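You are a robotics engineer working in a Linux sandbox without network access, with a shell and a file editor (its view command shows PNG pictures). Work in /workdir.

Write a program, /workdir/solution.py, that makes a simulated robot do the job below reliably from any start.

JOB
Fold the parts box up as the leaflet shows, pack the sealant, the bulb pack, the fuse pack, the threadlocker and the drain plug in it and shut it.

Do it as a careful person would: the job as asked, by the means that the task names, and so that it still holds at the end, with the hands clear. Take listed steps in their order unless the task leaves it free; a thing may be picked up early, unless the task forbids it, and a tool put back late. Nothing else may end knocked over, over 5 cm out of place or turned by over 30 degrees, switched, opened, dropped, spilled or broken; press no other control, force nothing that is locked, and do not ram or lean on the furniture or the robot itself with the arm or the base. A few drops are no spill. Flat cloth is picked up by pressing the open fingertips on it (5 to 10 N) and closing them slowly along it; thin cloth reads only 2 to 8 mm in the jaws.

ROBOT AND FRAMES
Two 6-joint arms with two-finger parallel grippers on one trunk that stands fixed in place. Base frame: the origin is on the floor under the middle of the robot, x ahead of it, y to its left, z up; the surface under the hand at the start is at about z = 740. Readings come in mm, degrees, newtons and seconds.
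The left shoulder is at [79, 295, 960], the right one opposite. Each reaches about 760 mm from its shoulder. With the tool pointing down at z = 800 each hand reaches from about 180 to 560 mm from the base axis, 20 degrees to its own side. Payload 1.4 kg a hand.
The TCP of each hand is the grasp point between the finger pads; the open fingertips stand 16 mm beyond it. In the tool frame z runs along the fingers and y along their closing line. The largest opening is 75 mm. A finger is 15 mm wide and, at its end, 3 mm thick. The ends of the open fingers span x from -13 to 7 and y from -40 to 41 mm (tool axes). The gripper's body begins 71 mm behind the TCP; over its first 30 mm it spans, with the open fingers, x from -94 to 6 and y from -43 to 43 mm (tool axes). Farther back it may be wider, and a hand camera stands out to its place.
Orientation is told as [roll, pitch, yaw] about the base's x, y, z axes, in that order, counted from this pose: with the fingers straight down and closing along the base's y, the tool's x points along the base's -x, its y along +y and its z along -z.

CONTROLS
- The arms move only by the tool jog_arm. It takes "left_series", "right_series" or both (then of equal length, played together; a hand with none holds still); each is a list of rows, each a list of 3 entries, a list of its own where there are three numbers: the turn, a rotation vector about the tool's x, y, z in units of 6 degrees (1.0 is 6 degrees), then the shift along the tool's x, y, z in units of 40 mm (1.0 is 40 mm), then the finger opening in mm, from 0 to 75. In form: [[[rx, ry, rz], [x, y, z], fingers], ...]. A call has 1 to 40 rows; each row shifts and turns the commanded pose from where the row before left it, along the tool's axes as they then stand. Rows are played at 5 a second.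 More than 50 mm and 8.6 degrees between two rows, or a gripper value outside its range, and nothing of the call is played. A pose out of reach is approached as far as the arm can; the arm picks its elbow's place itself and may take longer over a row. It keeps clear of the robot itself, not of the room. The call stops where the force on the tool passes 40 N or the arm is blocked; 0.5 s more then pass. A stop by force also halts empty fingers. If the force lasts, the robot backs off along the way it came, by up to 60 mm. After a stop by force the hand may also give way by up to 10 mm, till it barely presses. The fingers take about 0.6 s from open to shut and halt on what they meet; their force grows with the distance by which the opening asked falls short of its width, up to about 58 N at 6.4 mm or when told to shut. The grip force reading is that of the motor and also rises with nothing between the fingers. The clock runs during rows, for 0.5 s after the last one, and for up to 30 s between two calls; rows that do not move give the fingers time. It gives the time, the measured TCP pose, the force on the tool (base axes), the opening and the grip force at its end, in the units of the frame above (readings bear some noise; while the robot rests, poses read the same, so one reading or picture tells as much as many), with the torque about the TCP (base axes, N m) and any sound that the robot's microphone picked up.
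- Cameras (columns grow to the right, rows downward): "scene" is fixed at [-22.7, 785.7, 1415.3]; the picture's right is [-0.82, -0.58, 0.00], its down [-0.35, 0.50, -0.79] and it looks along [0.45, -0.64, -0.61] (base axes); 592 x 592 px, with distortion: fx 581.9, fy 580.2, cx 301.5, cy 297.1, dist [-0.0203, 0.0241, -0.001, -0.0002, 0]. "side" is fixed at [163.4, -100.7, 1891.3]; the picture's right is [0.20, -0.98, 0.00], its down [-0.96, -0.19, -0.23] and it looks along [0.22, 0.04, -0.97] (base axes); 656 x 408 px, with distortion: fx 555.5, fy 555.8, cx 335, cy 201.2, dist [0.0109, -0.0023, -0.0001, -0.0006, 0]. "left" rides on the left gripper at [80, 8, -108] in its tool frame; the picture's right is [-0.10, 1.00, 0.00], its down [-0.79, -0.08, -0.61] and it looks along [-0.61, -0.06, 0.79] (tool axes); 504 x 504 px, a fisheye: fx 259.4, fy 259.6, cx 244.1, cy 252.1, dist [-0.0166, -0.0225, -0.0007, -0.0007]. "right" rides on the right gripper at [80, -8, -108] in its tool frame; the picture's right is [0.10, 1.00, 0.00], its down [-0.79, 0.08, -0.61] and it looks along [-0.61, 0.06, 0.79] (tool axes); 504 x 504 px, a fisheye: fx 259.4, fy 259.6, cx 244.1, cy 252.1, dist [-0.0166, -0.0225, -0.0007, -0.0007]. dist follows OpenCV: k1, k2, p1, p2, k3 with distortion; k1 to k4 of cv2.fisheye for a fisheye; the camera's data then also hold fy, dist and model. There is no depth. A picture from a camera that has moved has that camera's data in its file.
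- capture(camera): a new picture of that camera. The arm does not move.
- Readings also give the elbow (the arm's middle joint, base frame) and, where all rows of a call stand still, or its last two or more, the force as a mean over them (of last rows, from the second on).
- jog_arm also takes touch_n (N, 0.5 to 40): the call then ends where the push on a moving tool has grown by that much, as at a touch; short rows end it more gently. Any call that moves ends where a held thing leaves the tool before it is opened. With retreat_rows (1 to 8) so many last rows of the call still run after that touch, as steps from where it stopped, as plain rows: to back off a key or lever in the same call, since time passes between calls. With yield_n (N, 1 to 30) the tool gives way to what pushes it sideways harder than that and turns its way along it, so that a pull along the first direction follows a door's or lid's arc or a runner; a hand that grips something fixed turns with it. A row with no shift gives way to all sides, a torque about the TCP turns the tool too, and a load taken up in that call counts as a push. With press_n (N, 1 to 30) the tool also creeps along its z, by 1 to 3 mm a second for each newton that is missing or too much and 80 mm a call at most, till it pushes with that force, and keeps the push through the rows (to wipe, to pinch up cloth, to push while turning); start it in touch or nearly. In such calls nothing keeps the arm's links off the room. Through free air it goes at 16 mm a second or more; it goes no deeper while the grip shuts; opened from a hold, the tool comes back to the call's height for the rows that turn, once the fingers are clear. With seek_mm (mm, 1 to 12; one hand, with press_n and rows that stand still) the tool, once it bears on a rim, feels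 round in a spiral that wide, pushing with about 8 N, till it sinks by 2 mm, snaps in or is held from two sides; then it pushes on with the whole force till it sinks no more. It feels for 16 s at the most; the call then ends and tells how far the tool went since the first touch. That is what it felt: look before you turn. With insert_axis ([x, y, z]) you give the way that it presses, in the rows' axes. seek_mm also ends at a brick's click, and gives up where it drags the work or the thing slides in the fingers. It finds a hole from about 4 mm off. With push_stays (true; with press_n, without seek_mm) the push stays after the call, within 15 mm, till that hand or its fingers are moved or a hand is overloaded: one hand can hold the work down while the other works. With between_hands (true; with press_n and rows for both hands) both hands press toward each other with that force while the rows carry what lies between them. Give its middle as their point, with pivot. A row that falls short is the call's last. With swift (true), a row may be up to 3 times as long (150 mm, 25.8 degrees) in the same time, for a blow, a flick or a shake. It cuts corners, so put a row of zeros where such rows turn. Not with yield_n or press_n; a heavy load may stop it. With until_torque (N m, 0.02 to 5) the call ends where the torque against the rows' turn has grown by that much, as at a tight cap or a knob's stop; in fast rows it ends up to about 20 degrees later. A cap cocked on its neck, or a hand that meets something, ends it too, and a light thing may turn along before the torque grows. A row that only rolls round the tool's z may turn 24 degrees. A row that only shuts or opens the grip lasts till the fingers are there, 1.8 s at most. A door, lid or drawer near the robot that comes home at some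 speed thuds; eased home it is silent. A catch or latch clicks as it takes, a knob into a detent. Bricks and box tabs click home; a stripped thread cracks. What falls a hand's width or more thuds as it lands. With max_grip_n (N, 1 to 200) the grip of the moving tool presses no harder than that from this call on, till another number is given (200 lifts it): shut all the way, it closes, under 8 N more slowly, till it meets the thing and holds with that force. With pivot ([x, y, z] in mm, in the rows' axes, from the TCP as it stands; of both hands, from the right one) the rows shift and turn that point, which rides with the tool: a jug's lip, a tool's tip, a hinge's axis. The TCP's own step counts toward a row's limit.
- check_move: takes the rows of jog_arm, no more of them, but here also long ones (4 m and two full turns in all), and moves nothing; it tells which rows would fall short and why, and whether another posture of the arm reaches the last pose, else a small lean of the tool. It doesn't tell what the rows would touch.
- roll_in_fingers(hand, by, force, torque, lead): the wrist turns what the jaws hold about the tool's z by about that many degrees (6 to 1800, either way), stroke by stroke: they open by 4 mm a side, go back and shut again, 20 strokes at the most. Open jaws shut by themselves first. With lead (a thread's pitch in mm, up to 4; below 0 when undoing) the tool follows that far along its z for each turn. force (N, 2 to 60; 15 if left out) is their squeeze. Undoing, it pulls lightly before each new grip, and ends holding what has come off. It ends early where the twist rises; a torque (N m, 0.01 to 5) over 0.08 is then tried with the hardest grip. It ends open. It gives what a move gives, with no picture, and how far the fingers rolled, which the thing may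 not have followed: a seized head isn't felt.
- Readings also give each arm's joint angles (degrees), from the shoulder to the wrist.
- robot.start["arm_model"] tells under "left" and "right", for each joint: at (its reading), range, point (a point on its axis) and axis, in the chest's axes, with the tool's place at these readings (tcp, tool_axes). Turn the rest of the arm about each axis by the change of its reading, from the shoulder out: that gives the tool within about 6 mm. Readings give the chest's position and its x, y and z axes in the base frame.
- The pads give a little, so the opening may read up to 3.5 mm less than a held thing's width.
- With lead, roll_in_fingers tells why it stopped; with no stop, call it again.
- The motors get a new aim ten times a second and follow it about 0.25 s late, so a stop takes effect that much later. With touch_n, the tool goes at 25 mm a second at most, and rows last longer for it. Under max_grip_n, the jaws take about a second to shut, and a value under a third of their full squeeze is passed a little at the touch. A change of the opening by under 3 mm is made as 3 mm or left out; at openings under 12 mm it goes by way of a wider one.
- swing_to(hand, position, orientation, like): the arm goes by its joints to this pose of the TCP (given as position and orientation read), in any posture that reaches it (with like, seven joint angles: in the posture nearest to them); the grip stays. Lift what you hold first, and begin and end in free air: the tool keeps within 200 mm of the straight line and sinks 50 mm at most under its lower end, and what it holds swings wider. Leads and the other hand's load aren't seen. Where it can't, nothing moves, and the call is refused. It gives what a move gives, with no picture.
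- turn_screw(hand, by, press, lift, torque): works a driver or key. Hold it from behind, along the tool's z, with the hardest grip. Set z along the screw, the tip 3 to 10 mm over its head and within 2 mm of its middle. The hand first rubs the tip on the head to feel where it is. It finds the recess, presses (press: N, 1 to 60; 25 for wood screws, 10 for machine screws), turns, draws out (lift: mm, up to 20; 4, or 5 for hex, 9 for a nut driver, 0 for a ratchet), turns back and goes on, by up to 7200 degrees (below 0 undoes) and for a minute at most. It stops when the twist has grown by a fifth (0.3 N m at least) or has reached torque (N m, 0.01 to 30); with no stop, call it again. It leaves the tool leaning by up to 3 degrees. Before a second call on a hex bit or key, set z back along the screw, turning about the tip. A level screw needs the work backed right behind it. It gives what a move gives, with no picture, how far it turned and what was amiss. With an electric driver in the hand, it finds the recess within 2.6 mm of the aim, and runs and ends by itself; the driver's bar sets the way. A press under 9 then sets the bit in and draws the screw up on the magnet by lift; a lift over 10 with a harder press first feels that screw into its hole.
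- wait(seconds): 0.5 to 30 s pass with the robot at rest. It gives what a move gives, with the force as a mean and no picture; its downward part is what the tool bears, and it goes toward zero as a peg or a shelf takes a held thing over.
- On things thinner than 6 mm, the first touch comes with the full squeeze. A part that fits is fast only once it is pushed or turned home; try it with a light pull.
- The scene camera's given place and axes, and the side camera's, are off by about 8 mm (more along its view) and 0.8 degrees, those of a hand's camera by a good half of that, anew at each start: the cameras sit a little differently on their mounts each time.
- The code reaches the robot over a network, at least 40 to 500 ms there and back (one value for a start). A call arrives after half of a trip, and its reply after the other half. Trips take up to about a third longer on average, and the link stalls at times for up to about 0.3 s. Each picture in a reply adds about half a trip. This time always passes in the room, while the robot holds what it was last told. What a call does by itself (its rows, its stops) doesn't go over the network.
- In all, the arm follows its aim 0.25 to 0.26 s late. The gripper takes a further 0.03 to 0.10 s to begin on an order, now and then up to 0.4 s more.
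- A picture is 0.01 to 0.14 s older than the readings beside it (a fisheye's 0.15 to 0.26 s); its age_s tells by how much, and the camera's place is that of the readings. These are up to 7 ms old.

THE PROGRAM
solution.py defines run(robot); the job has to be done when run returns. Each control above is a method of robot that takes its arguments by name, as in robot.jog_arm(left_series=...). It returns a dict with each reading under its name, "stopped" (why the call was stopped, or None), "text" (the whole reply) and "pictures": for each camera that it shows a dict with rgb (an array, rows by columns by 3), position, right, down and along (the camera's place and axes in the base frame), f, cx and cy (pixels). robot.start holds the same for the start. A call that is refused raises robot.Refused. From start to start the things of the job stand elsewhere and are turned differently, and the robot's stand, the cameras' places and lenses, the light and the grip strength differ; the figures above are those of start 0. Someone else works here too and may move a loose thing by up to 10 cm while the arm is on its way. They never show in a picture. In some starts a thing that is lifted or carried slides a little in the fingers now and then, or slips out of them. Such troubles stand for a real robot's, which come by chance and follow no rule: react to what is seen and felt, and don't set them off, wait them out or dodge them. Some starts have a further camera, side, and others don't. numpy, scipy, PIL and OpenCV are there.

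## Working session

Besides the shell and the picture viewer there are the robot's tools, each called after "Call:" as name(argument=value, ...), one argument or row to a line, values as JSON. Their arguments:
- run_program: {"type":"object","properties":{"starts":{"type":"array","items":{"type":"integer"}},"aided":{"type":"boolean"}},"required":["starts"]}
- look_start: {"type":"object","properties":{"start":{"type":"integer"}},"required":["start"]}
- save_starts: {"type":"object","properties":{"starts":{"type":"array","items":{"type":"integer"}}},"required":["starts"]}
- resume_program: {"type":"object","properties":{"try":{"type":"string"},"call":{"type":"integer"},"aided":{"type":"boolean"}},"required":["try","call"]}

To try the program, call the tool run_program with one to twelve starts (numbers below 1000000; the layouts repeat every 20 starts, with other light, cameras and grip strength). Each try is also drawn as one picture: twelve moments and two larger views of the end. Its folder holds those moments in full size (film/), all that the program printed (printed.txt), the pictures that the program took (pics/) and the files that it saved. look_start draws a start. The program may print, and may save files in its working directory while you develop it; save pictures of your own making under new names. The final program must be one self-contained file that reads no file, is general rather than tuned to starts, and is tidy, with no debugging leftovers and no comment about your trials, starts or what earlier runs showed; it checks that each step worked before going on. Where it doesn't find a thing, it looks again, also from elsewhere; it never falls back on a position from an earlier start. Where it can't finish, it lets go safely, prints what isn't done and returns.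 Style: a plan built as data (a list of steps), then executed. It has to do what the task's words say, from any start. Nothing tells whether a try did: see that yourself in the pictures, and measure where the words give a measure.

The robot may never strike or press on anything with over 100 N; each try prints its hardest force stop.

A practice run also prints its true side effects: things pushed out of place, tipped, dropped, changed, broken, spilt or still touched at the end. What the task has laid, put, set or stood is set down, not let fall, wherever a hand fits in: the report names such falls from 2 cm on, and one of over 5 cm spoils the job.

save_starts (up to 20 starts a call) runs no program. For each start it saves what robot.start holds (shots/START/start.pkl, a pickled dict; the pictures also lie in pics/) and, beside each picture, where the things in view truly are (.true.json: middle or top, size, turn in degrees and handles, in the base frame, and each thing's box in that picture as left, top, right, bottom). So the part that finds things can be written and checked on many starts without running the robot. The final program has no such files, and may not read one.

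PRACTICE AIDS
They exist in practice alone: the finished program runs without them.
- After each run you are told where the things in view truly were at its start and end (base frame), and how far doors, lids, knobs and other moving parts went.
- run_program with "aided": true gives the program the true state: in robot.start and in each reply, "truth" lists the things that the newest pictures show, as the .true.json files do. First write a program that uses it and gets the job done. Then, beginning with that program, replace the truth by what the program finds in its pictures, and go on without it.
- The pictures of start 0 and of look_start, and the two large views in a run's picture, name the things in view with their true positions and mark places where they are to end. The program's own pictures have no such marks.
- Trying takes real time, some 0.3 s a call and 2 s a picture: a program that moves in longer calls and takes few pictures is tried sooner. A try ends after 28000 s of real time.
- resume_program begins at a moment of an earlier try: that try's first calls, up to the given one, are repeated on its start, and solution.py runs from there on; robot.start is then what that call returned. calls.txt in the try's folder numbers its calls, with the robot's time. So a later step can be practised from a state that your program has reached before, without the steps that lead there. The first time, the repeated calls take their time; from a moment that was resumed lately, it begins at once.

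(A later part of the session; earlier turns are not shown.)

```bash
cd /workdir/dev; sed -n 1,45p ../runs/099_start72/notes.txt | cut -c1-160 | grep -v "#42"; python lg.py 099_start72 194 230 | cut -c1-220; sed -n '1,/^class Hands/p' ../src/p4_motion.py
```

```text
[0] @0 t0 look round
  stand [519, -51] edge 0.0 station [339, -38] {'seal': [474, -388], 'bulb': [358, -360], 'fuse': [343, -517], 'thre': [322, 342], 'drai': [468, 277]}
[1] @42 t104 make room and bring the blank near [287, -94] -5
  #45 bulb 0.80 at [354, -358] e[-4, -2] -0
  #61 bulb 0.52 at [353, -385] e[-1, 0] -0
  #64 drai 0.86 at [465, 276] e[-2, 0] 0
  #80 drai 0.86 at [471, 418] e[-1, 3] 0
  #82 thre 0.66 at [320, 341] e[-2, 0] -2
  #98 thre 0.66 at [320, 432] e[-2, 3] -2
[2] @105 t236 lift the inner wall [338, -45] 0
  #114 ok 107/0.98 e [-3, -3] IW20(18)
[3] @114 t261 lift the far side [336, -45] 0
  #122 ok 131/1.00 FS13(11)~3
  #124 ok 198/1.00 e [-1, 3] FS11(11)
  FAILED
[3] @124 t286 lift the far side [335, -39] -1
  #132 ok 123/1.00 FS26(25)~3
[4] @132 t302 lift the far wing [336, -43] -2
  #141 ok 129/0.95 FWi14(14)~4
[5] @141 t325 lift the flap [331, -42] -1
  #151 ok 101/0.94 e [-4, 1]
  #157 ok 81/0.95 e [-6, 2] flap18(18)~4
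[6] @157 t365 fold up the far side [333, -36] -1
     scores [58, 21]
  #177 ok 124/0.95 FS96(95) FFE-39(-39) FBE-39(-41)~3
[7] @177 t416 lift the near wing [339, -39] 0
  #194 ok 113/0.97 e [-5, -2] NWi22(18)~5
[8] @194 t454 lift the near side [362, -40] -1
  ! While trying to lift the near side: a move was cut short: row 6 (row 6: the arm would meet the robot's body; short by 6.0 mm and 1.0 degrees).
  #206 ok 228/0.95 NS2(0)
  FAILED
[8] @206 t478 lift the near side [368, -38] 0
  ! While trying to lift the near side: a move was cut short: row 6 (row 6: the arm would meet the robot's body; short by 5.0 mm and 0.0 degrees).
  #217 ok 226/0.95 NS2(0)
  FAILED
[8] @217 t494 lift the near side [368, -38] 0
  #225 ok 148/0.99 e [-3, -1] NS19(16)~4
[9] @225 t510 fold up the near side [367, -37] 0
     scores [68, 32]
  #248 ok 141/0.98 NS96(95) NFE-39(-40) NBE-40(-40)
194 cap l true [367, -38] 0 est [362.  -40.3 740.3] {'NWi': 18, 'flap': 18, 'FWi': 14, 'IW': 18}
195 go_to:1170 l 19 [-36.  380.5 199. ] [-36.  366.1 199. ] miss [-1, 3, -1] F [0, 0, -2] w 14.4 0.1   
196 approach:1320 r 20 [-159.2  -61.9   37.6] [-90.  -62.1  34.3] miss [3, -2, -2] F [1, 0, 1] w 69.3 0.0   
197 cap r true [367, -38] 0 est [364.  -37.9 739.9] {'IW': 18, 'flap': 18, 'FS': 95}
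198 break_crease:1503 r 2 [-162.2  -63.    11.9] [-92.9 -63.3   8.7] miss [0, -3, -2] F [0, 1, 2] w 69.3 0.2   
199 break_crease:1504 r 6 [-159.7  -64.1   -0.9] [-90.9 -64.3   1.2] miss [2, -4, 0] F [-3, 2, 24] w 68.9 0.1  ["row 6 (row 6: the arm would meet the robot's body; short by 6.0 mm and 1.0 degrees)"] 
202 back_off:1177 l 3 [-33.6 384.9 200.2] [-33.5 358.5 200. ] miss [0, 4, 0] F [2, -1, -1] w 26.4 0.0   
203 back_off:1177 r 3 [-159.6  -64.1    1.2] [-90.3 -64.4   3.5] miss [0, 0, 0] F [-1, 0, 3] w 69.3 0.1   
204 back_off:1181 r 6 [-163.5  -62.3   71.6] [-94.3 -62.5  73.8] miss [-2, 0, 1] F [2, 1, -2] w 69.3 0.1   
205 measure:1308 r 11 [ -8.4 -18.3 160.3] [  5.1 -23.2 160.3] miss [-2, -1, 0] F [-2, -2, 0] w 14.3 0.1   
206 cap r true [367, -38] 0 est [368.3 -38.3 739.5] {'FS': 95, 'FFE': -39, 'IW': 18, 'flap': 18}
207 approach:1320 r 11 [-163.6  -60.6   39.2] [-94.5 -60.5  35.9] miss [-2, -1, -1] F [1, 0, 2] w 69.2 0.1   
208 cap r true [367, -38] 0 est [364.9 -38.2 739.8] {'IW': 18, 'flap': 18, 'FS': 95}
209 break_crease:1503 r 2 [-163.   -60.2   13.1] [-93.9 -60.2   9.8] miss [-1, 0, -1] F [1, -1, 2] w 69.2 0.0   
210 break_crease:1504 r 6 [-160.8  -62.5   -0.8] [-92.  -62.3   1.5] miss [1, -2, 1] F [-1, 2, 23] w 68.9 0.0  ["row 6 (row 6: the arm would meet the robot's body; short by 5.0 mm and 0.0 degrees)"] 
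213 back_off:1177 l 3 [-34.1 385.2 200.2] [-34.  358.8 200. ] miss [0, 4, 0] F [1, -1, 0] w 26.4 0.0   
214 back_off:1177 r 3 [-160.   -62.9    1.3] [-90.9 -62.8   3.6] miss [0, 0, 0] F [-1, 1, 2] w 69.1 0.2   
215 back_off:1181 r 6 [-163.8  -60.3   71.3] [-94.6 -60.   73.5] miss [-1, 1, 0] F [1, 0, -2] w 69.2 0.1   
216 measure:1308 r 11 [ -5.4 -16.9 161.1] [  8.2 -21.9 161.1] miss [1, 1, 1] F [-4, -2, -2] w 14.5 0.1   
217 cap r true [367, -38] 0 est [368.5 -38.3 739.3] {'FS': 95, 'FFE': -39, 'flap': 18, 'IW': 18, 'FBE': -41}
218 approach:1320 r 11 [-160.5  -60.6   40. ] [-91.6 -60.4  36.9] miss [1, 0, 0] F [1, 0, 2] w 69.0 0.2   
219 cap r true [367, -38] 0 est [365.2 -37.9 740. ] {'IW': 18, 'flap': 18, 'FS': 95}
220 break_crease:1503 r 2 [-161.8  -61.    12.2] [-92.8 -60.7   9.2] miss [0, -1, -2] F [0, -1, 1] w 69.0 0.0   
221 break_crease:1504 r 6 [-160.1  -62.6   -1.1] [-91.3 -62.8   1.2] miss [1, -3, 0] F [-2, 3, 29] w 68.8 0.0   
222 break_crease:1505 r 5 [-154.6  -62.7   -0.7] [-92.9 -62.6   1.5] miss [-2, -3, 0] F [-6, -1, 25] w 61.7 14.4   
223 break_crease:1506 r 14 [-129.9  -63.9   28.8] [-95.6 -63.3   1.6] miss [3, -4, -5] F [-7, -2, 17] w 43.8 0.1   
224 break_crease:1508 r 15 [-152.9  -62.    83.6] [-91.8 -62.2  50.1] miss [1, -2, -2] F [3, 2, -1] w 69.7 0.1   
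225 cap r true [370, -36] 0 est [366.9 -37.3 739.6] {'NS': 16, 'IW': 18, 'flap': 18, 'FS': 95}
226 go_to:1170 r 17 [ -41.5 -286.9  200.2] [ -41.6 -300.5  200.2] miss [-2, -1, 0] F [3, 0, 0] w 13.6 0.1   
227 approach:1320 l 19 [ 8.9 57.6 76.2] [-14.5  57.6  76.4] miss [-3, 2, -3] F [1, 0, 2] w 23.4 0.0   
228 cap l true [370, -36] 0 est [369.6 -38.9 741. ] {'FS': 95, 'FBE': -41, 'NS': 16, 'NWi': 18, 'FWi': 14}
229 press_card:1455 l 4 [ 8.9 56.2 13.5] [-14.5  56.1  13.6] miss [-3, 1, -2] F [1, 1, 4] w 23.4 0.1   
230 press_card:1456 l 7 [ 1.  60.   1.4] [-22.3  60.1   2.1] miss [-11, 5, -4] F [-1, 1, 24] w 23.3 0.0   
# ---------------------------------------------------------------- moving the arms

# A waypoint: the true pose, the opening, the force to put on the work at the tool's point `at`,
# and a set-off of the joints on top of that.
Way = namedtuple("Way", "pose opening force at trim", defaults=(None, (0, 0, 0), fingertip(), 0))
ROW_LIMIT = (48, 8.3)
NO_BALLS = np.zeros((0, 4))
FRICTION = vec(0.27, 0.64, 0.64, 0.5, 0.5, 0.35)        # how far each joint trails its command


def read_pose(reply, name):
    roll, pitch, yaw = reply[name + "_orientation"]
    return frame(rz(yaw) @ ry(pitch) @ rx(roll) @ FINGERS_DOWN, reply[name + "_position"])


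class Arm:
    """One arm. Its joints are soft, so each command is set off for friction and for the force wanted."""

    def __init__(self, name, reply):
        self.name, self.side = name, SIDE[name]
        self.told_camera = inverse(read_pose(reply, name)) @ camera_pose(reply["pictures"][name])
        self.usual = joints_for(self.side, frame(FINGERS_DOWN, (345, 295 * self.side, 935)))[0]
        self.set_errors(np.zeros(15))
        self.heading = np.zeros(6)                      # which way each joint last went
        self.lean = np.zeros(6)                         # joint set-off that makes the force
        self.opening = 75.0
        self.load = NO_BALLS                            # balls round what it carries, in the tool frame
        self.note(reply)
        self.sent = read_pose(reply, name)              # the commanded pose, from which the next row starts
        self.adrift = False                             # since a stop, that pose is only roughly known
        self.aim = self.pose

    def set_errors(self, errors):
        """Takes the joints' offsets, the camera's on its mount and the tool's shift in the usual posture."""
        self.errors, self.offsets, self.camera = errors, errors[:6], self.told_camera @ small_move(errors[6:12])
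        self.root = errors[12:] + (forward(self.side, self.usual) - forward(self.side, self.usual + self.offsets))[:3, 3]

    def note(self, reply):
        self.read = joints_for(self.side, read_pose(reply, self.name))[0]
        self.force = np.array(reply[self.name + "_contact_force"])
        self.width, self.squeeze = reply[self.name + "_grip_width"], reply[self.name + "_finger_force"]

    def pose_at(self, q):
        return shifted(forward(self.side, q), self.root)

    def balls_at(self, q, opening):
        return arm_balls(self.side, q, opening) + (*self.root, 0)

    @property
    def pose(self):
        return self.pose_at(self.read + self.offsets)

    def balls(self):
        return self.balls_at(self.read + self.offsets, self.width)

    def room_at_chest(self, q, opening):
        """How far the arm stays from where the robot, going by its own readings, would stop it."""
        balls = arm_balls(self.side, q - self.offsets, opening)
        gripper, rest = np.split(balls, [FINGER_BALL_COUNT + 9])
        return min(gap_to_block(gripper, *CHEST_PLATE) - 20, gap_to_block(rest, *CHEST_PLATE) - 13)

    def off_chest(self, target, opening):
        """The nearest command ahead of this one that the robot does not stop for its chest's sake."""
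        for ahead in range(0, 40, 2):
            if self.room_at_chest(joints_for(self.side, shifted(target, ahead * X))[0] + self.offsets, opening) > 0:
                break
        return shifted(target, ahead * X)

    def reach(self, pose):
        """The true joint angles for a pose, and how far they stay from their ends."""
        return joints_for(self.side, shifted(pose, -self.root))

    def miss(self, way):
        return norm(apply(self.pose, way.at) - apply(way.pose, way.at))

    def joints(self, pose):
        q, margin = self.reach(pose)
        if margin < 0.5:
            raise Trouble(f"the {self.name} arm does not reach {np.round(pose[:3, 3])}")
        return q

    def commands(self, ways, step, rotation):
        """The poses and openings to command along the waypoints; the arm's aim moves on to the last one."""
        aim, lean, opening, heading, last = self.aim, self.lean, self.opening, self.heading, self.sent
        previous, commands = self.reach(aim)[0] + lean, []
        for way in ways:
            torque = jacobian(self.side, self.joints(way.pose), way.at).T @ np.asarray(way.force, float)
            new_lean = np.degrees(torque / JOINT_STIFFNESS) + way.trim
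            new_opening = opening if way.opening is None else min(75, way.opening)
            if new_opening > opening and opening == self.opening < self.width - 4:
                opening = max(new_opening, self.width)  # out of a grip the fingers open at once
            count = max(steps_between(aim, way.pose, step, rotation), math.ceil(abs(new_lean - lean).max() / 2.5))
            for k, pose in enumerate(between(aim, way.pose, count, way.at), 1):
                q = self.joints(pose) + lean + (new_lean - lean) * k / count
                heading = np.clip(heading + (q - previous) / 0.15, -1, 1)
                previous = q
                command = np.clip(q - self.offsets + heading * FRICTION, *(JOINT_RANGE + (1, -1)).T)
                command[2] = max(command[2], ELBOW_BEND + 12)
                fingers = float(opening + (new_opening - opening) * k / count)
                target = self.off_chest(forward(self.side, command), max(fingers, self.width))
                commands += [(part, fingers) for part in between(last, target, steps_between(last, target, *ROW_LIMIT))]
                last = target
            aim, lean, opening = way.pose, new_lean, new_opening
        self.aim, self.lean, self.opening, self.heading = aim, lean, opening, heading
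        return commands or [(last, float(opening))]

    def way_back(self, pose, fingers):
        return [(part, float(fingers)) for part in between(self.sent, pose, steps_between(self.sent, pose, 20, 4))]

    def row(self, pose, fingers):
        move, self.sent = inverse(self.sent) @ pose, pose
        return [(turn_of(move[:3, :3]) / 6).tolist(), (move[:3, 3] / 40).tolist(), fingers]


class Hands:
```

```bash
cd /workdir/dev; grep -n "CHEST_PLATE" ../src/p1_geometry.py; sed -n '/^def arm_balls/,/^def gap_to_balls/p' ../src/p1_geometry.py; cat > ch9.py <<'EOF'
"""commands near the chest, and whether the robot refused them"""
from lg import *
import re
def rows(L,i,h):
    n,k,r=L[i];P=k['extra']['arms'][h]['sent'];out=[]
    for t,s,f in k[h+'_series'][::-1]:
        out.append((P,f));P=P@inverse(frame(Rotation.from_rotvec(np.array(t)*6,degrees=True).as_matrix(),np.array(s)*40))
    return out[::-1]
from scipy.spatial.transform import Rotation
def gaps(h,P,f):
    b=arm_balls(SIDE[h],joints_for(SIDE[h],P)[0],f);return b,np.array([gap_to_block(x[None],*CHEST_PLATE) for x in b])
for p in sys.argv[1:]:
    for d in sorted(glob.glob('/workdir/runs/'+p+'*')):
        try: L=load2(d.split('/')[-1])
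        except Exception: continue
        for i,(n,k,r) in L.items():
            if n!='jog_arm': continue
            why=' '.join(str(v) for q,v in r.items() if 'reach' in q)
            if 'body' in why or (d.endswith('099_start72') and i==221):
                h='left' if 'left_series' in k else 'right';R=rows(L,i,h);j=int(re.search(r'row (\d+)',why)[1])-1 if why else -1
                b,g=gaps(h,*R[j]);m=g.argmin();print(d[-11:],i,k['at'],h,'ball',m,r1(b[m]),'gap',round(g[m],1),'grip',round(g[:FINGER_BALL_COUNT+9].min(),1),r1(R[j][0][:3,3]),r1(joints_for(SIDE[h],R[j][0])[0]),why[-38:])
EOF
python ch9.py 07 08 09
```

```text
132:CHEST_PLATE = (vec(-200, -430, 800), vec(150, 430, 850))
def arm_balls(side, q, opening):
    """Balls (x, y, z, radius) that cover the fingers, the hand and the arm, in that order."""
    T, (shoulder, elbow, wrist, cuff), link = arm_chain(side, q)
    finger = FINGER_BALLS + vec(0, opening / 2, 0, 0)
    hand = np.vstack([finger, finger * vec(1, -1, 1, 1), BODY_BALLS * vec(1, side, 1, 1)])
    hand[:, :3] = apply(T, hand[:, :3])
    crook = elbow - 60 * (rz(-side * q[0]) @ ry(q[1] + q[2]))[:, 0]
    housings = [[*(wrist + link @ vec(-40, 0, 35)), 30], [*(wrist + 35 * link[:, 2]), 28],
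                [*(cuff - 50 * link[:, 0]), 32], [*(cuff - 72 * link[:, 0]), 32]]
    return np.vstack([hand, housings, beads(crook, wrist, 7, 30), beads(shoulder, elbow, 6, 36)[2:]])


def gap_to_balls(balls, others):
/074_start1 86 carry:1741 right ball 4 [182, -346, 822, 13] gap 18.9 grip 18.9 [210, -380, 786] [-1, 13, 149, 29, 104, -61] body; short by 4.0 mm and 0.0 degrees)
/075_start7 93 slide_to_station:1283 left ball 13 [163, 241, 798, 13] gap 0.5 grip 0.5 [199, 264, 748] [14, 9, 159, 14, 76, -71] ody; short by 19.0 mm and 4.0 degrees)
/075_start7 103 slide_to_station:1283 left ball 13 [164, 242, 798, 13] gap 0.7 grip 0.7 [199, 266, 748] [14, 9, 159, 14, 77, -71] ody; short by 21.0 mm and 4.0 degrees)
/075_start7 113 slide_to_station:1283 left ball 13 [163, 241, 798, 13] gap 0.4 grip 0.4 [198, 264, 748] [14, 9, 159, 14, 76, -71] ody; short by 20.0 mm and 4.0 degrees)
/075_start7 123 slide_to_station:1283 left ball 13 [164, 242, 798, 13] gap 0.7 grip 0.7 [199, 266, 748] [14, 9, 159, 14, 77, -71] ody; short by 21.0 mm and 4.0 degrees)
076_start17 138 break_crease:1378 right ball 33 [168, -228, 838, 20] gap -1.7 grip 102.2 [267, -227, 726] [20, 26, 142, 8, 96, 19] ody; short by 22.0 mm and 3.0 degrees)
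076_start17 150 break_crease:1378 right ball 33 [168, -228, 838, 20] gap -1.6 grip 102.7 [267, -228, 726] [20, 26, 142, 8, 96, 19] ody; short by 17.0 mm and 3.0 degrees)
076_start17 162 break_crease:1378 right ball 33 [169, -228, 838, 20] gap -1.5 grip 102.7 [267, -228, 726] [20, 26, 142, 8, 96, 19] ody; short by 20.0 mm and 3.0 degrees)
076_start17 174 break_crease:1378 right ball 33 [179, -220, 841, 20] gap 9.5 grip 115.7 [284, -219, 735] [21, 25, 140, 8, 96, 20] body; short by 4.0 mm and 1.0 degrees)
/076_start9 65 lower:1781 left ball 4 [175, 344, 829, 13] gap 12.2 grip 12.2 [201, 308, 795] [-30, 24, 138, 44, 77, 35] body; short by 7.0 mm and 1.0 degrees)
/076_start9 70 go_over:1769 left ball 8 [167, 275, 843, 4] gap 13.4 grip 13.4 [184, 306, 832] [-10, 26, 128, 64, 75, -41] body; short by 2.0 mm and 3.0 degrees)
/076_start9 74 go_over:1769 left ball 8 [164, 274, 842, 4] gap 10.0 grip 10.0 [181, 305, 831] [-9, 26, 128, 64, 75, -42] body; short by 7.0 mm and 5.0 degrees)
/076_start9 78 go_over:1769 left ball 8 [164, 275, 842, 4] gap 9.9 grip 9.9 [181, 306, 831] [-9, 26, 128, 64, 75, -42] body; short by 7.0 mm and 5.0 degrees)
099_start72 199 break_crease:1504 right ball 7 [176, -7, 783, 11] gap 20.4 grip 20.4 [232, -84, 728] [58, 32, 131, 13, 92, -34] body; short by 6.0 mm and 1.0 degrees)
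099_start72 210 break_crease:1504 right ball 7 [177, -8, 783, 11] gap 21.1 grip 21.1 [232, -85, 728] [58, 32, 131, 13, 92, -35] body; short by 5.0 mm and 0.0 degrees)
099_start72 221 break_crease:1504 right ball 7 [177, -8, 783, 11] gap 21.3 grip 21.3 [233, -85, 728] [58, 32, 131, 13, 92, -35] 
```

```bash
cd /workdir/dev; cat > ch10.py <<'EOF'
import sys;P=sys.argv[1:];del sys.argv[1:]
from ch9 import *
out=[]
for p in P:
    for d in sorted(glob.glob('/workdir/runs/'+p+'*')):
        try: L=load2(d.split('/')[-1])
        except Exception: continue
        for i,(n,k,r) in L.items():
            if n!='jog_arm' or r['stopped'] or any('reach' in q for q in r): continue
            for h in SIDE:
                if h+'_series' not in k: continue
                best=None
                for Q,f in rows(L,i,h):
                    if Q[0,3]>300 or Q[2,3]>860: continue
                    b=arm_balls(SIDE[h],joints_for(SIDE[h],Q)[0],f)[:FINGER_BALL_COUNT+9];g=b[:,0]-b[:,3]-150;m=g.argmin()
                    if best is None or g[m]<best[0]: best=(round(g[m],1),m,r1(b[m]),d[-11:],i,k['at'])
                if best and best[0]<24: out.append(best)
for o in sorted(out)[:40]: print(*o)
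EOF
python ch10.py 08 09
```

```text
3.4 15 [164, -541, 875, 11] /081_start8 404 go_over:1792
4.5 15 [165, -539, 864, 11] /081_start8 406 lower:1804
4.7 15 [166, -541, 875, 11] 099_start68 408 go_over:1908
5.3 15 [166, -539, 864, 11] 099_start68 410 lower:1922
8.0 15 [169, -540, 853, 11] /081_start8 407 lower:1804
8.9 15 [170, -541, 837, 11] /081_start8 409 lower:1804
9.0 15 [170, -541, 841, 11] /081_start8 408 lower:1804
9.2 15 [170, -540, 831, 11] 099_start68 413 lower:1922
9.3 15 [170, -540, 826, 11] 099_start68 414 lower:1922
9.5 15 [170, -541, 827, 11] /081_start8 410 lower:1804
9.7 15 [171, -538, 853, 11] 099_start68 411 lower:1922
9.8 15 [171, -539, 840, 11] 099_start68 412 lower:1922
10.6 5 [174, -73, 762, 13] 080_start17 222 break_crease:1395
13.7 4 [177, -57, 759, 13] 093_start21 203 break_crease:1421
13.9 18 [179, 591, 869, 15] 099_start67 490 go_over:1908
15.3 5 [178, -50, 762, 13] 093_start30 169 break_crease:1421
15.4 0 [169, 247, 772, 4] 099_start69 68 draw_nearer:2019
15.6 4 [179, -85, 764, 13] 099_start62 185 break_crease:1504
16.0 4 [179, -83, 761, 13] 099_start68 169 break_crease:1504
16.4 7 [177, -8, 783, 11] 099_start72 221 break_crease:1504
16.5 4 [180, -94, 762, 13] 098_start37 225 break_crease:1475
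16.5 7 [178, 2, 889, 11] 099_start72 215 back_off:1181
16.8 5 [180, -56, 767, 13] /083_start2 174 break_crease:1418
16.9 5 [180, -53, 767, 13] 085_start21 218 break_crease:1418
16.9 7 [178, -8, 783, 11] 081_start12 192 break_crease:1399
17.3 24 [182, -537, 836, 15] 099_start68 415 pick_and_place:1952
17.5 7 [178, 2, 888, 11] 099_start72 204 back_off:1181
17.6 5 [181, -69, 766, 13] 098_start35 157 break_crease:1475
17.7 18 [183, 596, 873, 15] 099_start67 492 go_over:1908
17.8 24 [183, -538, 837, 15] /081_start8 411 carry:1826
17.9 4 [181, -97, 763, 13] 083_start16 188 break_crease:1418
18.0 4 [181, -89, 761, 13] 093_start31 145 break_crease:1421
18.4 4 [181, -77, 759, 13] /081_start8 167 break_crease:1399
19.0 0 [173, 317, 772, 4] /080_start9 66 draw_nearer:1885
19.3 24 [184, -542, 879, 15] 099_start68 416 pick_and_place:1957
19.6 4 [183, -90, 761, 13] /083_start4 178 break_crease:1418
20.0 4 [183, -93, 761, 13] 093_start25 199 break_crease:1421
20.1 0 [174, 267, 823, 4] 099_start69 76 go_over:1908
20.1 0 [174, 274, 831, 4] 099_start69 65 go_over:1908
20.1 0 [174, 323, 822, 4] /081_start9 63 go_over:1792
```

```bash
cd /workdir/dev; python - <<'EOF'
from ed import *
sub('p1','''CHEST_PLATE = (vec(-200, -430, 800), vec(150, 430, 850))
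''','''CHEST_PLATE = (vec(-200, -430, 800), vec(150, 430, 850))
TRUNK = (vec(-200, -30, 0), vec(150, 30, 850))
''')
sub('p4','''        return min(gap_to_block(gripper, *CHEST_PLATE) - 20, gap_to_block(rest, *CHEST_PLATE) - 13)
''','''        gaps = [gap_to_block(gripper, *CHEST_PLATE) - 20, gap_to_block(gripper, *TRUNK) - 19, gap_to_block(rest, *CHEST_PLATE) - 13]
        return min(gaps) - self.shyness
''')
sub('p4','''        self.opening = 75.0
''','''        self.shyness = 0                                # grows each time the robot stops the arm short of its body
        self.opening = 75.0
''')
sub('p4','''            if not reply["stopped"]:
                self.aim_anew(arm)
''','''            if not reply["stopped"]:
                arm.shyness += 2 * ("robot's body" in short)
                self.aim_anew(arm)
''')
sub('/workdir/dev/dj.py',"a.__dict__.setdefault('adrift',True)","a.__dict__.setdefault('adrift',True);a.__dict__.setdefault('shyness',0)")
EOF
cat ../src/p1_geometry.py; sed -n 1,72p ../src/p2_box.py
```

```text
import itertools
import math
import re
from collections import namedtuple
from contextlib import suppress
from functools import partial

import cv2
import numpy as np
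from scipy import ndimage
from scipy.optimize import least_squares
from scipy.spatial.transform import Rotation

# ---------------------------------------------------------------- geometry (mm, degrees, newtons)

X, Y, Z = np.eye(3)
MIRROR = np.diag([1.0, -1.0, 1.0, 1.0])
FINGERS_DOWN = np.diag([-1.0, 1.0, -1.0])
TABLE = 740.0


class Trouble(Exception):
    """A step could not be done as it was meant."""


def vec(*values):
    return np.array(values, float)


def norm(v):
    return float(np.linalg.norm(v))


def cos_sin(angle):
    return math.cos(math.radians(angle)), math.sin(math.radians(angle))


def rx(angle):
    c, s = cos_sin(angle)
    return np.array([[1, 0, 0], [0, c, -s], [0, s, c]])


def ry(angle):
    c, s = cos_sin(angle)
    return np.array([[c, 0, s], [0, 1, 0], [-s, 0, c]])


def rz(angle):
    c, s = cos_sin(angle)
    return np.array([[c, -s, 0], [s, c, 0], [0, 0, 1]])


def turn(rotation_vector):
    return cv2.Rodrigues(np.radians(np.asarray(rotation_vector, float)))[0]


def turn_of(matrix):
    return Rotation.from_matrix(matrix).as_rotvec(degrees=True)


def frame(rotation=None, origin=(0, 0, 0)):
    T = np.eye(4)
    if rotation is not None:
        T[:3, :3] = rotation
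    T[:3, 3] = origin
    return T


def inverse(T):
    return frame(T[:3, :3].T, -T[:3, :3].T @ T[:3, 3])


def apply(T, points):
    return np.asarray(points, float) @ T[:3, :3].T + T[:3, 3]


def about(point, axis, angle):
    """The turn about a line."""
    R = turn(np.asarray(axis, float) * angle)
    return frame(R, point - R @ point)


def shifted(T, shift):
    return frame(origin=shift) @ T


def heading(T):
    return math.degrees(math.atan2(T[1, 0], T[0, 0]))


def wrapped(angle, period=360.0):
    return (angle + period / 2) % period - period / 2


def fingertip(finger=0, opening=0.0):
    """The inner edge of one finger's end (finger +1 or -1) in the tool frame; 0 is between them."""
    return vec(1, finger * opening / 2, 16)


def hand_pose(point, yaw=0.0, pitch=0.0, roll=0.0, at=fingertip()):
    """The pose that puts the tool's point `at` on `point`.

    Pitch leans the hand to its camera's side; roll points the fingers toward the tool's +y.
    """
    R = rz(yaw) @ ry(-pitch) @ rx(roll) @ FINGERS_DOWN
    return frame(R, np.asarray(point, float) - R @ at)


def between(A, B, count, at=np.zeros(3)):
    """Poses from A (left out) to B, along which the tool's point `at` goes straight."""
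    rotation = turn_of(A[:3, :3].T @ B[:3, :3])
    a, b = apply(A, at), apply(B, at)
    poses = []
    for k in range(1, count + 1):
        R = A[:3, :3] @ turn(rotation * k / count)
        poses.append(frame(R, a + (b - a) * k / count - R @ at))
    return poses


def steps_between(A, B, shift, rotation):
    far = norm(A[:3, 3] - B[:3, 3]) / shift
    turned = norm(turn_of(A[:3, :3].T @ B[:3, :3])) / rotation
    return max(1, math.ceil(max(far, turned)))


# ---------------------------------------------------------------- the arms' build

SIDE = {"left": 1, "right": -1}
JOINT_RANGE = np.array([[-148, 173], [-88, 118], [2, 175], [-88, 88], [2, 178], [-118, 118.0]])
UPPER_ARM, FOREARM, ELBOW_BEND, WRIST, HAND, HAND_OFFSET = 264.0, 252.24, 13.76, 74.0, 166.3, 44.0
JOINT_STIFFNESS = vec(80, 80, 80, 12, 12, 10)       # N m per radian
CHEST_PLATE = (vec(-200, -430, 800), vec(150, 430, 850))
TRUNK = (vec(-200, -30, 0), vec(150, 30, 850))


def arm_chain(side, q):
    """The tool's pose, the joints' places from the shoulder out, and the wrist link's axes."""
    swing = rz(-side * q[0])
    shoulder = vec(60, 300 * side, 960) + 20 * swing[:, 0]
    elbow = shoulder + UPPER_ARM * (swing @ ry(q[1]))[:, 2]
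    wrist = elbow + FOREARM * (swing @ ry(q[1] + q[2] - ELBOW_BEND))[:, 2]
    link = swing @ ry(q[1] + q[2] + q[3])
    cuff = wrist + WRIST * link[:, 2]
    R = link @ rx(-side * (q[4] - 90)) @ rz(-side * q[5])
    return frame(R, cuff + R @ vec(HAND_OFFSET, 0, HAND)), (shoulder, elbow, wrist, cuff), link


def forward(side, q):
    return arm_chain(side, q)[0]


def joints_for(side, T):
    """The joint angles for a tool pose, and how far they stay from their ends (below 0: too far)."""
    R = T[:3, :3]
    cuff = T[:3, 3] - R @ vec(HAND_OFFSET, 0, HAND) - vec(60, 300 * side, 960)
    swing = math.degrees(math.atan2(cuff[1], cuff[0]))
    local = rz(-swing) @ R
    aside = math.degrees(math.asin(min(1.0, max(-1.0, local[1, 2]))))
    pitch = math.degrees(math.atan2(local[0, 2], local[2, 2])) % 360
    rest = (ry(pitch) @ rx(-aside)).T @ local
    c, s = cos_sin(pitch)
    out, up = math.hypot(cuff[0], cuff[1]) - 20 - WRIST * s, cuff[2] - WRIST * c
    bend = (out * out + up * up - UPPER_ARM ** 2 - FOREARM ** 2) / (2 * UPPER_ARM * FOREARM)
    bend = math.acos(min(1.0, max(-1.0, bend)))
    lift = math.degrees(math.atan2(out, up)
                        - math.atan2(FOREARM * math.sin(bend), UPPER_ARM + FOREARM * math.cos(bend)))
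    elbow = math.degrees(bend) + ELBOW_BEND
    q = vec(-side * swing, lift, elbow, pitch - lift - elbow, 90 + side * aside, -side * heading(rest))
    stretch = math.degrees(bend) - 15 - max(0.0, math.hypot(out, up) - UPPER_ARM - FOREARM)
    return q, min((q - JOINT_RANGE[:, 0]).min(), (JOINT_RANGE[:, 1] - q).min(), stretch)


def jacobian(side, q, at):
    """How the tool's point `at` moves with each joint, in metres per radian."""
    here = apply(forward(side, q), at)
    moved = [apply(forward(side, q + 1e-3 * step), at) for step in np.eye(6)]
    return (np.array(moved) - here).T / (1000 * math.radians(1e-3))


def beads(a, b, count, radius):
    return np.c_[np.linspace(a, b, count), np.full(count, radius)]


FINGER_BALLS = np.array([[1, 1, 12, 4], [-3, 3, 2, 7], [-1, 6, -16, 8], [-22, 6, -16, 9], [-5, 13, -38, 13],
                         [-30, 13, -40, 13], [-55, 13, -48, 10], [-82, 13, -55, 11.0]])
BODY_BALLS = np.vstack([[[x, y, -70, 15] for x in (-7, -44, -81) for y in (-33, 0, 33)], [[-82, 0, -98, 17]],
                        beads((-44, 0, -105), (-44, 0, -165), 3, 30), beads((0, 0, -123), (60, 7, -123), 4, 8),
                        [[88, 8, -120, 20]]])
FINGER_BALL_COUNT = 2 * len(FINGER_BALLS)
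HAND_BALL_COUNT = FINGER_BALL_COUNT + len(BODY_BALLS)


def arm_balls(side, q, opening):
    """Balls (x, y, z, radius) that cover the fingers, the hand and the arm, in that order."""
    T, (shoulder, elbow, wrist, cuff), link = arm_chain(side, q)
    finger = FINGER_BALLS + vec(0, opening / 2, 0, 0)
    hand = np.vstack([finger, finger * vec(1, -1, 1, 1), BODY_BALLS * vec(1, side, 1, 1)])
    hand[:, :3] = apply(T, hand[:, :3])
    crook = elbow - 60 * (rz(-side * q[0]) @ ry(q[1] + q[2]))[:, 0]
    housings = [[*(wrist + link @ vec(-40, 0, 35)), 30], [*(wrist + 35 * link[:, 2]), 28],
                [*(cuff - 50 * link[:, 0]), 32], [*(cuff - 72 * link[:, 0]), 32]]
    return np.vstack([hand, housings, beads(crook, wrist, 7, 30), beads(shoulder, elbow, 6, 36)[2:]])


def gap_to_balls(balls, others):
    apart = np.linalg.norm(balls[:, None, :3] - others[None, :, :3], axis=2)
    return float((apart - balls[:, None, 3] - others[None, :, 3]).min())


def gap_to_block(balls, low, high, pose=None):
    centres = balls[:, :3] if pose is None else apply(inverse(pose), balls[:, :3])
    outside = np.maximum(0, np.maximum(low - centres, centres - high))
    return float((np.linalg.norm(outside, axis=1) - balls[:, 3]).min())


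# ---------------------------------------------------------------- the parts box
# Its frame lies on the table under the middle of the floor panel, with y toward the lid and x away
# from the robot. The frame is a mirrored one where the lid lies to the robot's right.

CARD = 2.8
Panel = namedtuple("Panel", "parent hinge outward length outline")


def both_halves(half):
    return half + [(-x, y) for x, y in reversed(half)]


def make_panels():
    panels = {}

    def add(name, parent, hinge, outward, length, outline):
        panels[name] = Panel(parent, vec(*hinge, CARD / 2), outward, length, np.array(outline, float))

    add("floor", None, (0, 0), Y, 0, both_halves([(101.5, -81.5), (101.5, 81.6)]))
    add("front wall", "floor", (0, -81.5), -Y, 52.9, both_halves([(102.7, -81.5), (102.7, -134.4)]))
    add("wall top", "front wall", (0, -134.4), -Y, 6.9, both_halves([(99.4, -134.4), (99.4, -141.3)]))
    add("inner wall", "wall top", (0, -141.3), -Y, 50.9, both_halves(
        [(99.4, -141.3), (95.5, -192.2), (71.5, -192.2), (71.5, -195.2), (38.5, -195.2), (38.5, -192.2)]))
    add("back wall", "floor", (0, 81.6), Y, 53.0, both_halves([(101.8, 81.6), (101.8, 134.6)]))
    add("lid", "back wall", (0, 134.6), Y, 153.9, both_halves([(97.9, 134.6), (97.9, 288.0)]))
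    add("flap", "lid", (0, 288.5), Y, 44.8, both_halves([(93.3, 288.5), (81.1, 333.3)]))
    for name, s in (("far", 1), ("near", -1)):
        add(f"{name} side", "floor", (101.5 * s, 0), X * s, 53.4,
            [(101.5 * s, -78.5), (154.9 * s, -78.5), (154.9 * s, 78.5), (101.5 * s, 78.5)])
        for end, e in (("front", -1), ("back", 1)):
            ear = [(104.8, 78.2), (153.1, 78.2), (153.1, 119), (143, 138.2), (104.8, 138.2)]
            add(f"{name} {end} ear", f"{name} side", (129 * s, 78.2 * e), Y * e, 60.0,
                [(x * s, y * e) for x, y in ear])
        wing = [(97, 141.2), (105.4, 142.9), (115.9, 149.5), (125.5, 160), (134.8, 175), (142.9, 190.9),
                (142.9, 265), (98.8, 282.1), (97, 282.1)]
        add(f"{name} wing", "lid", (97 * s, 228), X * s, 45.9, [(x * s, y) for x, y in wing])
    return panels


PANELS = make_panels()
HINGED = [name for name in PANELS if name not in ("floor", "wall top")]
FLAT = dict.fromkeys(HINGED, 0.0)
# The creases that are held fast once the inner wall's tabs are in their slots.
LOCKED = dict.fromkeys(["front wall", "far side", "near side", "far front ear", "near front ear"], 90.0) | {"inner wall": 180.0}


def fold_axis(name):
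    return np.cross(PANELS[name].outward, Z)


def panel_frames(angles):
    """For each panel, the move from its place in the flat blank to its place at these fold angles.

    The inner wall's angle counts from the front wall; the narrow wall top between them takes a share of it.
    """
    top = np.interp(angles["inner wall"], (20, 155, 180), (0, 95, 88))
    angles = angles | {"wall top": top, "inner wall": angles["inner wall"] - top}
    frames = {"floor": np.eye(4)}
    for name, panel in list(PANELS.items())[1:]:
        frames[name] = frames[panel.parent] @ about(panel.hinge, fold_axis(name), angles[name])
    return frames


def inside_outline(points, outline):
    """Which of the points (n, 2) lie within the outline."""
    a, b = outline, np.roll(outline, -1, axis=0)
    x, y = points[:, :1], points[:, 1:2]
    rise = np.where(b[:, 1] == a[:, 1], 1e-9, b[:, 1] - a[:, 1])
    crossed = ((a[:, 1] > y) != (b[:, 1] > y)) & (x < a[:, 0] + (y - a[:, 1]) * (b[:, 0] - a[:, 0]) / rise)
    return crossed.sum(axis=1) % 2 == 1
```

```bash
cd /workdir/dev; sed -n 1,16p ../src/p3_vision.py; sed -n 74,236p ../src/p3_vision.py; sed -n 300,364p ../src/p3_vision.py; cat ../src/p45_calib.py
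```

```text
# ---------------------------------------------------------------- pictures

def camera_pose(picture):
    axes = np.array([picture["right"], picture["down"], picture["along"]], float).T
    return frame(Rotation.from_matrix(axes).as_matrix(), picture["position"])


def unit(vectors):
    return vectors / (np.linalg.norm(vectors, axis=-1, keepdims=True) + 1e-9)


def small_move(values, centre=np.zeros(3)):
    """A shift and a turn about `centre`, from six numbers."""
    R = turn(values[3:])
    return frame(R, centre - R @ centre + values[:3])



def rim_pieces(length=9.0):
    """Short pieces of every panel's rim: the panel, the panel joined on there or -1, the middle, the way out."""
    pieces = []
    for index, (name, panel) in enumerate(PANELS.items()):
        kin = [other for other in PANELS if other == panel.parent or PANELS[other].parent == name]
        for a, b in zip(panel.outline, np.roll(panel.outline, -1, axis=0)):
            count, out = int(norm(b - a) / length), unit(vec(b[1] - a[1], a[0] - b[0]))
            out = -out if inside_outline(((a + b) / 2 + 0.5 * out)[None], panel.outline)[0] else out
            for point in (a + (b - a) * (k + 0.5) / count for k in range(count)):
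                joined = [other for other in kin if inside_outline((point + out)[None], PANELS[other].outline)[0]]
                pieces.append((index, PANEL_NAMES.index(joined[0]) if joined else -1, *point, CARD / 2, *out, 0))
    pieces = np.array(pieces)
    return pieces[:, 0].astype(int), pieces[:, 1].astype(int), pieces[:, 2:5], pieces[:, 5:]


RIM_PANEL, RIM_JOINED, RIM_POINT, RIM_OUT = rim_pieces()


def placed(frames, panel, points, share=1.0):
    """Points (share 1) or directions (share 0) of panels, in the base frame."""
    return np.einsum("nij,nj->ni", frames[panel, :3, :3], points) + share * frames[panel, :3, 3]


def first_panel(frames, eye, points, skip=-1):
    """The first panel on the line of sight through each point, or -1, and how far beyond the point it lies."""
    far = np.linalg.norm(points - eye, axis=1)
    found, beyond = np.full(len(points), -1), np.full(len(points), np.inf)
    for index, panel in enumerate(PANELS.values()):
        start = apply(inverse(frames[index]), eye)
        sight = (points - eye) @ frames[index, :3, :3]
        share = (CARD / 2 - start[2]) / (sight[:, 2] + 1e-9)
        hit = start[:2] + share[:, None] * sight[:, :2]
        near = (hit > panel.outline.min(axis=0)).all(axis=1) & (hit < panel.outline.max(axis=0)).all(axis=1)
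        near = np.flatnonzero(near & (share > 0) & ((share - 1) * far < beyond) & (index != skip))
        near = near[inside_outline(hit[near], panel.outline)]
        found[near], beyond[near] = index, (share[near] - 1) * far[near]
    return found, beyond


def visible_edges(frames, view):
    """The pieces of rim that the view should show, with the way to the outside of each in the picture."""
    panel, joined, middle, out = RIM_PANEL, RIM_JOINED, RIM_POINT, RIM_OUT
    along = np.cross(Z, out)
    sight = view.eye - placed(frames, panel, middle)
    far = np.linalg.norm(sight, axis=1)
    facing, above = ((sight * placed(frames, panel, axis, 0)).sum(axis=1) / far for axis in (out, 0 * out + Z))
    face = np.where((facing > 0) == (above > 0), -1, 1)[:, None] * Z
    rim = middle + face * CARD / 2
    across = unit(np.cross(sight, placed(frames, panel, along, 0)))
    across *= np.sign((across * placed(frames, panel, out + face, 0)).sum(axis=1))[:, None]
    points = placed(frames, panel, rim)
    beside, depth = first_panel(frames, view.eye, points + 3.5 * across, panel)
    clear = view.shows(points) & view.shows(points + 4 * across) & (apply(inverse(frames[0]), points)[:, 2] > -6)
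    clear &= (first_panel(frames, view.eye, points - 2 * across, panel)[1] > -3) & (depth > -3)
    flat = (joined > panel) & ((frames[panel, :3, 2] * frames[joined, :3, 2]).sum(axis=1) > 0.9)
    kinds = {OUTLINE: beside < 0,
             FLUTES: (joined < 0) & (abs(out[:, 0]) > 0.7) & (facing > 0.45) & (far < 1.7 * view.lens["f"]),
             SHADE: (beside >= 0) & (beside != joined) & (depth > 8) & ((facing < 0.2) | (abs(out[:, 0]) < 0.7)),
             CREASE: flat & (above > 0.5) & (far < 1.2 * view.lens["f"])}
    picks = [np.flatnonzero(clear & kinds[kind]) for kind in kinds]
    kind, pick = np.repeat(list(kinds), list(map(len, picks))), np.concatenate(picks)
    outward = unit(view.pixels(points[pick] + across[pick]) - view.pixels(points[pick]))
    point = np.choose(kind[:, None], [rim[pick], middle[pick], rim[pick], middle[pick] + Z * CARD / 2])
    return Edges(panel[pick], point, along[pick], outward, kind)


def edge_strength(frames, view, edges, reach):
    """How much the picture looks like each edge, from 0 to 1, at steps of half a pixel across it."""
    centres, along = placed(frames, edges.panel, edges.point), placed(frames, edges.panel, edges.along, 0)
    line = view.pixels(centres[:, None] + np.linspace(-3.6, 3.6, 5)[:, None] * along[:, None])
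    offsets = np.arange(-2 * reach - 8, 2 * reach + 9) / 2
    pixels = line[:, :, None] + offsets[:, None] * edges.outward[:, None, None]
    warm, light = view.values(view.warm, pixels).mean(axis=1), view.values(view.light, pixels)
    shade, dashes = light.mean(axis=1), light.std(axis=1)

    def at(profile, *steps):
        return np.mean([np.roll(profile, -step, axis=1)[:, 8:-8] for step in steps], axis=0)

    strength = np.choose(edges.kind[:, None], [
        (at(warm, -3) - at(warm, 3)) / 0.3, (at(dashes, -1, 0, 1) - 0.02) / 0.1,
        abs(at(shade, -3) - at(shade, 3)) / 0.4, (at(shade, -8, 8) - at(shade, -1, 1)) / 0.12])
    return offsets[8:-8], np.tanh(np.maximum(0, strength))


def edge_score(box, view, reach=2):
    """How many pieces of rim the picture bears out, less a toll for each that it should show."""
    frames = box.frames()
    edges = visible_edges(frames, view)
    if not len(edges.kind):
        return 0.0
    return float((edge_strength(frames, view, edges, reach)[1].max(axis=1) - 0.3).sum())


Fit = namedtuple("Fit", "box doubt scatter found share")


def fit_box(box, view, leeway, reaches=(14, 9, 6, 4, 3)):
    """Moves the box and its creases until its edges lie on those in the picture.

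    `leeway` tells how far each of the six pose numbers ("pose") and each named crease may be off. The fit
    holds the moved box, each crease's remaining doubt, the pose's covariance, the count of edges found
    and their share of those sought.
    """
    names = [name for name in leeway if name != "pose"]
    spread = vec(*leeway["pose"], *(leeway[name] for name in names))
    centre = box.pose[:3, 3]

    def moved(values):
        changes = {name: box.angles[name] + change for name, change in zip(names, values[6:])}
        return Box(small_move(values[:6], centre) @ box.pose, box.angles | changes)

    values = np.zeros(len(spread))
    for reach in reaches:
        frames = moved(values).frames()
        edges = visible_edges(frames, view)
        if (edges.kind < SHADE).sum() < 10:
            return Fit(box, dict(zip(names, spread[6:])), np.diag(spread[:6] ** 2), 0, 0.0)
        offsets, strength = edge_strength(frames, view, edges, reach)
        here = view.pixels(placed(frames, edges.panel, edges.point))
        slopes = np.array([((view.pixels(placed(moved(values + 0.1 * step).frames(), edges.panel, edges.point)) - here)
                            * edges.outward).sum(axis=1) / 0.1 for step in np.eye(len(values))]).T
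        inner = strength[:, 1:-1]
        peaks = np.where((inner >= strength[:, :-2]) & (inner > strength[:, 2:]) & (inner > 0.25), inner, 0)
        change, rows = np.zeros(len(values)), np.arange(len(peaks))
        for width in np.geomspace(reach, max(0.7, reach / 5), 8):
            off = offsets[1:-1] - (slopes @ change)[:, None]
            best = (peaks ** 2 / (1 + (off / width) ** 2)).argmax(axis=1)
            miss = off[rows, best]
            weight = peaks[rows, best] ** 2 / (1 + (miss / width) ** 2) ** 2 * np.where(edges.kind < SHADE, 1, 0.4)
            weight /= max(1.5, width) ** 2
            normal = slopes.T @ (slopes * weight[:, None]) + np.diag(spread ** -2.0)
            change += np.linalg.solve(normal, slopes.T @ (weight * miss) - (values + change) / spread ** 2)
        values += change
    found = (peaks[rows, best] > 0) & (abs(miss) < 1.6)
    scatter = np.linalg.inv(normal)
    doubt = dict(zip(names, np.sqrt(np.diag(scatter))[6:]))
    return Fit(moved(values), doubt, scatter[:6, :6], int(found.sum()), float(found[edges.kind < SHADE].mean()))


def search_crease(box, view, name, low, high):
    """The angle of one crease that the picture bears out best."""
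    angles = np.arange(low, high + 1, 2.5)
    scores = [edge_score(Box(box.pose, box.angles | {name: angle}), view) for angle in angles]
    return float(angles[np.argmax(scores)])


def fit_creases(box, view, state):
    """Fits the box to a view. `state` has, for each crease that has changed, its angle or the bounds of that."""
    box = Box(box.pose, box.angles | {name: np.mean(angles) for name, angles in state.items()})
    sought = [name for name in state if np.ndim(state[name])]
    leeway = {name: 3 for name in box.loose_creases() if name not in state} | dict.fromkeys(sought, 15)
    leeway["pose"] = (12, 12, 1.5, 0.4, 0.4, 2.5)
    box = fit_box(box, view, leeway).box
    for name in sought * min(2, len(sought)):
        box.angles[name] = search_crease(box, view, name, *state[name])
    return fit_box(box, view, leeway, (5, 4, 3))


# ---------------------------------------------------------------- the table seen from above

Ground = namedtuple("Ground", "shown light warm green")
    return view.eye + sight * ((TABLE - view.eye[2]) / np.minimum(sight[:, 2:], -20))


def corners_of(low, high):
    return np.array([[x, y, z] for x in (low[0], high[0]) for y in (low[1], high[1]) for z in (low[2], high[2])], float)


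def search_box(box, views, yaws):
    """The place on the table where the box's outline best covers what has the card's colour in the views."""
    grounds = [WHOLE_TABLE.ground(view) for view in views]
    cards = [np.where((g.warm > 0.25) & (g.warm < 1.0) & (abs(g.green) < 0.2), 1, -1) * g.shown for g in grounds]

    def score_of(pose):
        panels = [apply(T, np.pad(panel.outline, ((0, 0), (0, 1))))
                  for panel, T in zip(PANELS.values(), Box(pose, box.angles).frames())]
        stamps = [WHOLE_TABLE.stamp([(shadow_of(points, view) - pose[:3, 3], 1) for points in panels], 375) for view in views]
        return sum(map(matched, cards, stamps))

    return Box(WHOLE_TABLE.best_match(box.pose, yaws, score_of)[1], box.angles)


def middle_of(grounds, layer):
    """The median of one layer over the views that show each point."""
    stack = np.ma.array([layer(ground) for ground in grounds], mask=[~ground.shown for ground in grounds])
    return np.ma.median(stack, axis=0).filled(0)


def outlined(pose, near, far, half):
    return apply(pose, corners_of((near, -half, 0), (far, half, 0)))


STAND_HALF, STAND_LEAN, STAND_LENGTH = 212.0, 26.0, 305.0


def find_stand(views):
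    """The middle of the front edge of the leaflet's white stand, or None."""
    grounds = [WHOLE_TABLE.ground(view) for view in views]
    pale = np.clip(middle_of(grounds, lambda g: np.where(g.warm < 0.25, g.light + g.warm, 0)), -0.1, 0.3)

    def score_of(pose):
        shapes = [(outlined(pose, -12, 18, STAND_HALF + 25), -1), (outlined(pose, 1.5, 18, STAND_HALF), 1)]
        stamp = WHOLE_TABLE.stamp(shapes, 250)
        score = matched(pale, np.where(stamp > 0, 1 / (stamp > 0).sum(), stamp / (stamp < 0).sum()))
        return score * (WHOLE_TABLE.points[..., 0] > 400)

    score, pose = WHOLE_TABLE.best_match(np.eye(4), np.arange(-35, 36, 1.0), score_of)
    return pose if score > 0.09 else None


def find_table_edge(views):
    """The x of the table's near edge, where the warmer floor begins; 0 if it does not show."""
    grid = Grid((147, -500), (348, 500), 3.0)
    warm = middle_of([grid.ground(view) for view in views], lambda g: g.warm)
    step = np.median(warm[:-2] - warm[2:], axis=1)
    return grid.points[step.argmax() + 1, 0, 0] if step.max() > 0.02 else 0.0


# ---------------------------------------------------------------- the things to pack

# `hue` is the main colour as (warm, green). Each shape has its corners and what it shows of that hue
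# and of brightness, from -1 to 1. `grip` is where along its length the thing is taken.
# `upside_down` has the shapes of a thing that has fallen on its top.
Kind = namedtuple("Kind", "length width height hue shapes grip small upside_down", defaults=(0, False, None))




# ---------------------------------------------------------------- where the hands truly are

Shot = namedtuple("Shot", "arm picture postures")
ERROR_SPREAD = vec(0.5, 0.35, 0.6, 2.2, 1.8, 2.8, 4, 4, 5, 0.3, 0.3, 0.3, 1.3, 1.3, 1.3)
SHOT_SPREAD = vec(0.8, 0.8, 0.8, 0.25, 0.25, 0.25)
# How far the box's six pose numbers may be off, and how many pixels away its edges are sought in each round.
ROUGH, FINE = ((25, 25, 20, 3, 3, 5), (40, 28, 18, 12, 8, 5, 3)), ((12, 12, 12, 2, 2, 2), (12, 8, 5, 3))


def view_of(shot):
    hand = shot.arm.pose_at(shot.postures[shot.arm][0] + shot.arm.offsets)
    balls = [arm.balls_at(read + arm.offsets, width) for arm, (read, width) in shot.postures.items()]
    return View(shot.picture, hand @ shot.arm.camera, np.vstack([*balls, carried(shot.arm.load, hand)]))


def high_views(shots):
    return [view for view in map(view_of, shots) if view.eye[2] > TABLE + 270]


def sighting(shot, box, leeway, reaches):
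    """Where a shot has the box, told in the camera's frame, and the weight to give that. None if it is unclear."""
    view = view_of(shot)
    fit = fit_box(box, view, {"pose": leeway}, reaches)
    if fit.found < 25 or fit.share < 0.7:
        return None
    lever = np.eye(6)
    lever[:3, 3:] = np.radians(np.cross(np.eye(3), fit.box.pose[:3, 3] - view.eye)).T
    scatter = fit.scatter + lever @ np.diag(SHOT_SPREAD ** 2) @ lever.T
    return shot, inverse(view.pose) @ fit.box.pose, np.linalg.inv(np.linalg.cholesky(scatter))


def find_blank(shots):
    """Roughly where the flat blank lies. Its two ends look much alike from afar, so the edges decide between them."""
    boxes = [search_box(Box(frame(None, (0, 0, TABLE))), high_views(shots), range(yaw - 90, yaw + 90, 4)) for yaw in (0, 180)]
    box = max(boxes, key=lambda box: sum(sighting(shot, box, *ROUGH) is not None for shot in shots))
    return Box(box.pose @ np.diag([np.sign(box.pose[0, 0]), 1, 1, 1]))


def calibrate(arms, shots, box):
    """Finds the arms' errors and the box's place that make all shots agree. Gives the shots that do agree."""
    first = box.pose

    def misses(values):
        box.pose = small_move(vec(*values[:2], 0, 0, 0, values[2]), first[:3, 3]) @ first
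        for arm, errors in zip(arms, np.split(values[3:], len(arms))):
            arm.set_errors(errors * ERROR_SPREAD)
        seen = [(shot.arm.pose_at(shot.postures[shot.arm][0] + shot.arm.offsets) @ shot.arm.camera @ pose, weight)
                for shot, pose, weight in sightings]
        return [weight @ vec(*(T - box.pose)[:3, 3], *turn_of(T[:3, :3] @ box.pose[:3, :3].T)) for T, weight in seen]

    values = np.concatenate([np.zeros(3)] + [arm.errors / ERROR_SPREAD for arm in arms])
    for care in (ROUGH, FINE):
        sightings = list(filter(None, (sighting(shot, box, *care) for shot in shots)))
        values = least_squares(lambda v: np.concatenate([v[:3] / 100, v[3:], *misses(v)]), values,
                               loss="soft_l1", f_scale=2, max_nfev=20).x
        left_over = misses(values)
    return [shot for (shot, _, _), miss in zip(sightings, left_over) if norm(miss) < 6]
```

```bash
cd /workdir/dev; ls ../v | head -40; cat > lf1.py <<'EOF'
from lg import *
L=load2('099_start72');X_=L[300][1]['extra'];S=X_['fixtures'][1].pose
u,w=np.meshgrid(np.arange(212,-212,-.45),np.arange(305,0,-.45));pts=apply(S,np.dstack([0*u,u,w]).reshape(-1,3));acc=[]
for i,(n,k,r) in L.items():
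    if n=='capture' and i>42:
        v=view_at(L[i]);s=v.shows(pts[::997]).mean();d=norm(v.eye-pts.mean(0))
        if s>.5: acc.append((s/d,i))
ims=[]
for _,i in sorted(acc)[::-1][:7]:
    v=view_at(L[i]);px=v.pixels(pts).reshape(*u.shape,2).astype(np.float32);m=cv2.remap(v.lens['rgb'],px,None,cv2.INTER_CUBIC).astype(float);m[~v.shows(pts).reshape(u.shape)]=np.nan;ims.append(m)
m=ims[0]
for o in ims[1:]: m=np.where(np.isnan(m),o,m)
cv2.imwrite('/workdir/v/m.png',np.uint8(np.nan_to_num(m))[:,:,::-1])
EOF
python lf1.py
```

```text
a.png
m.png
mosaic0.png
```

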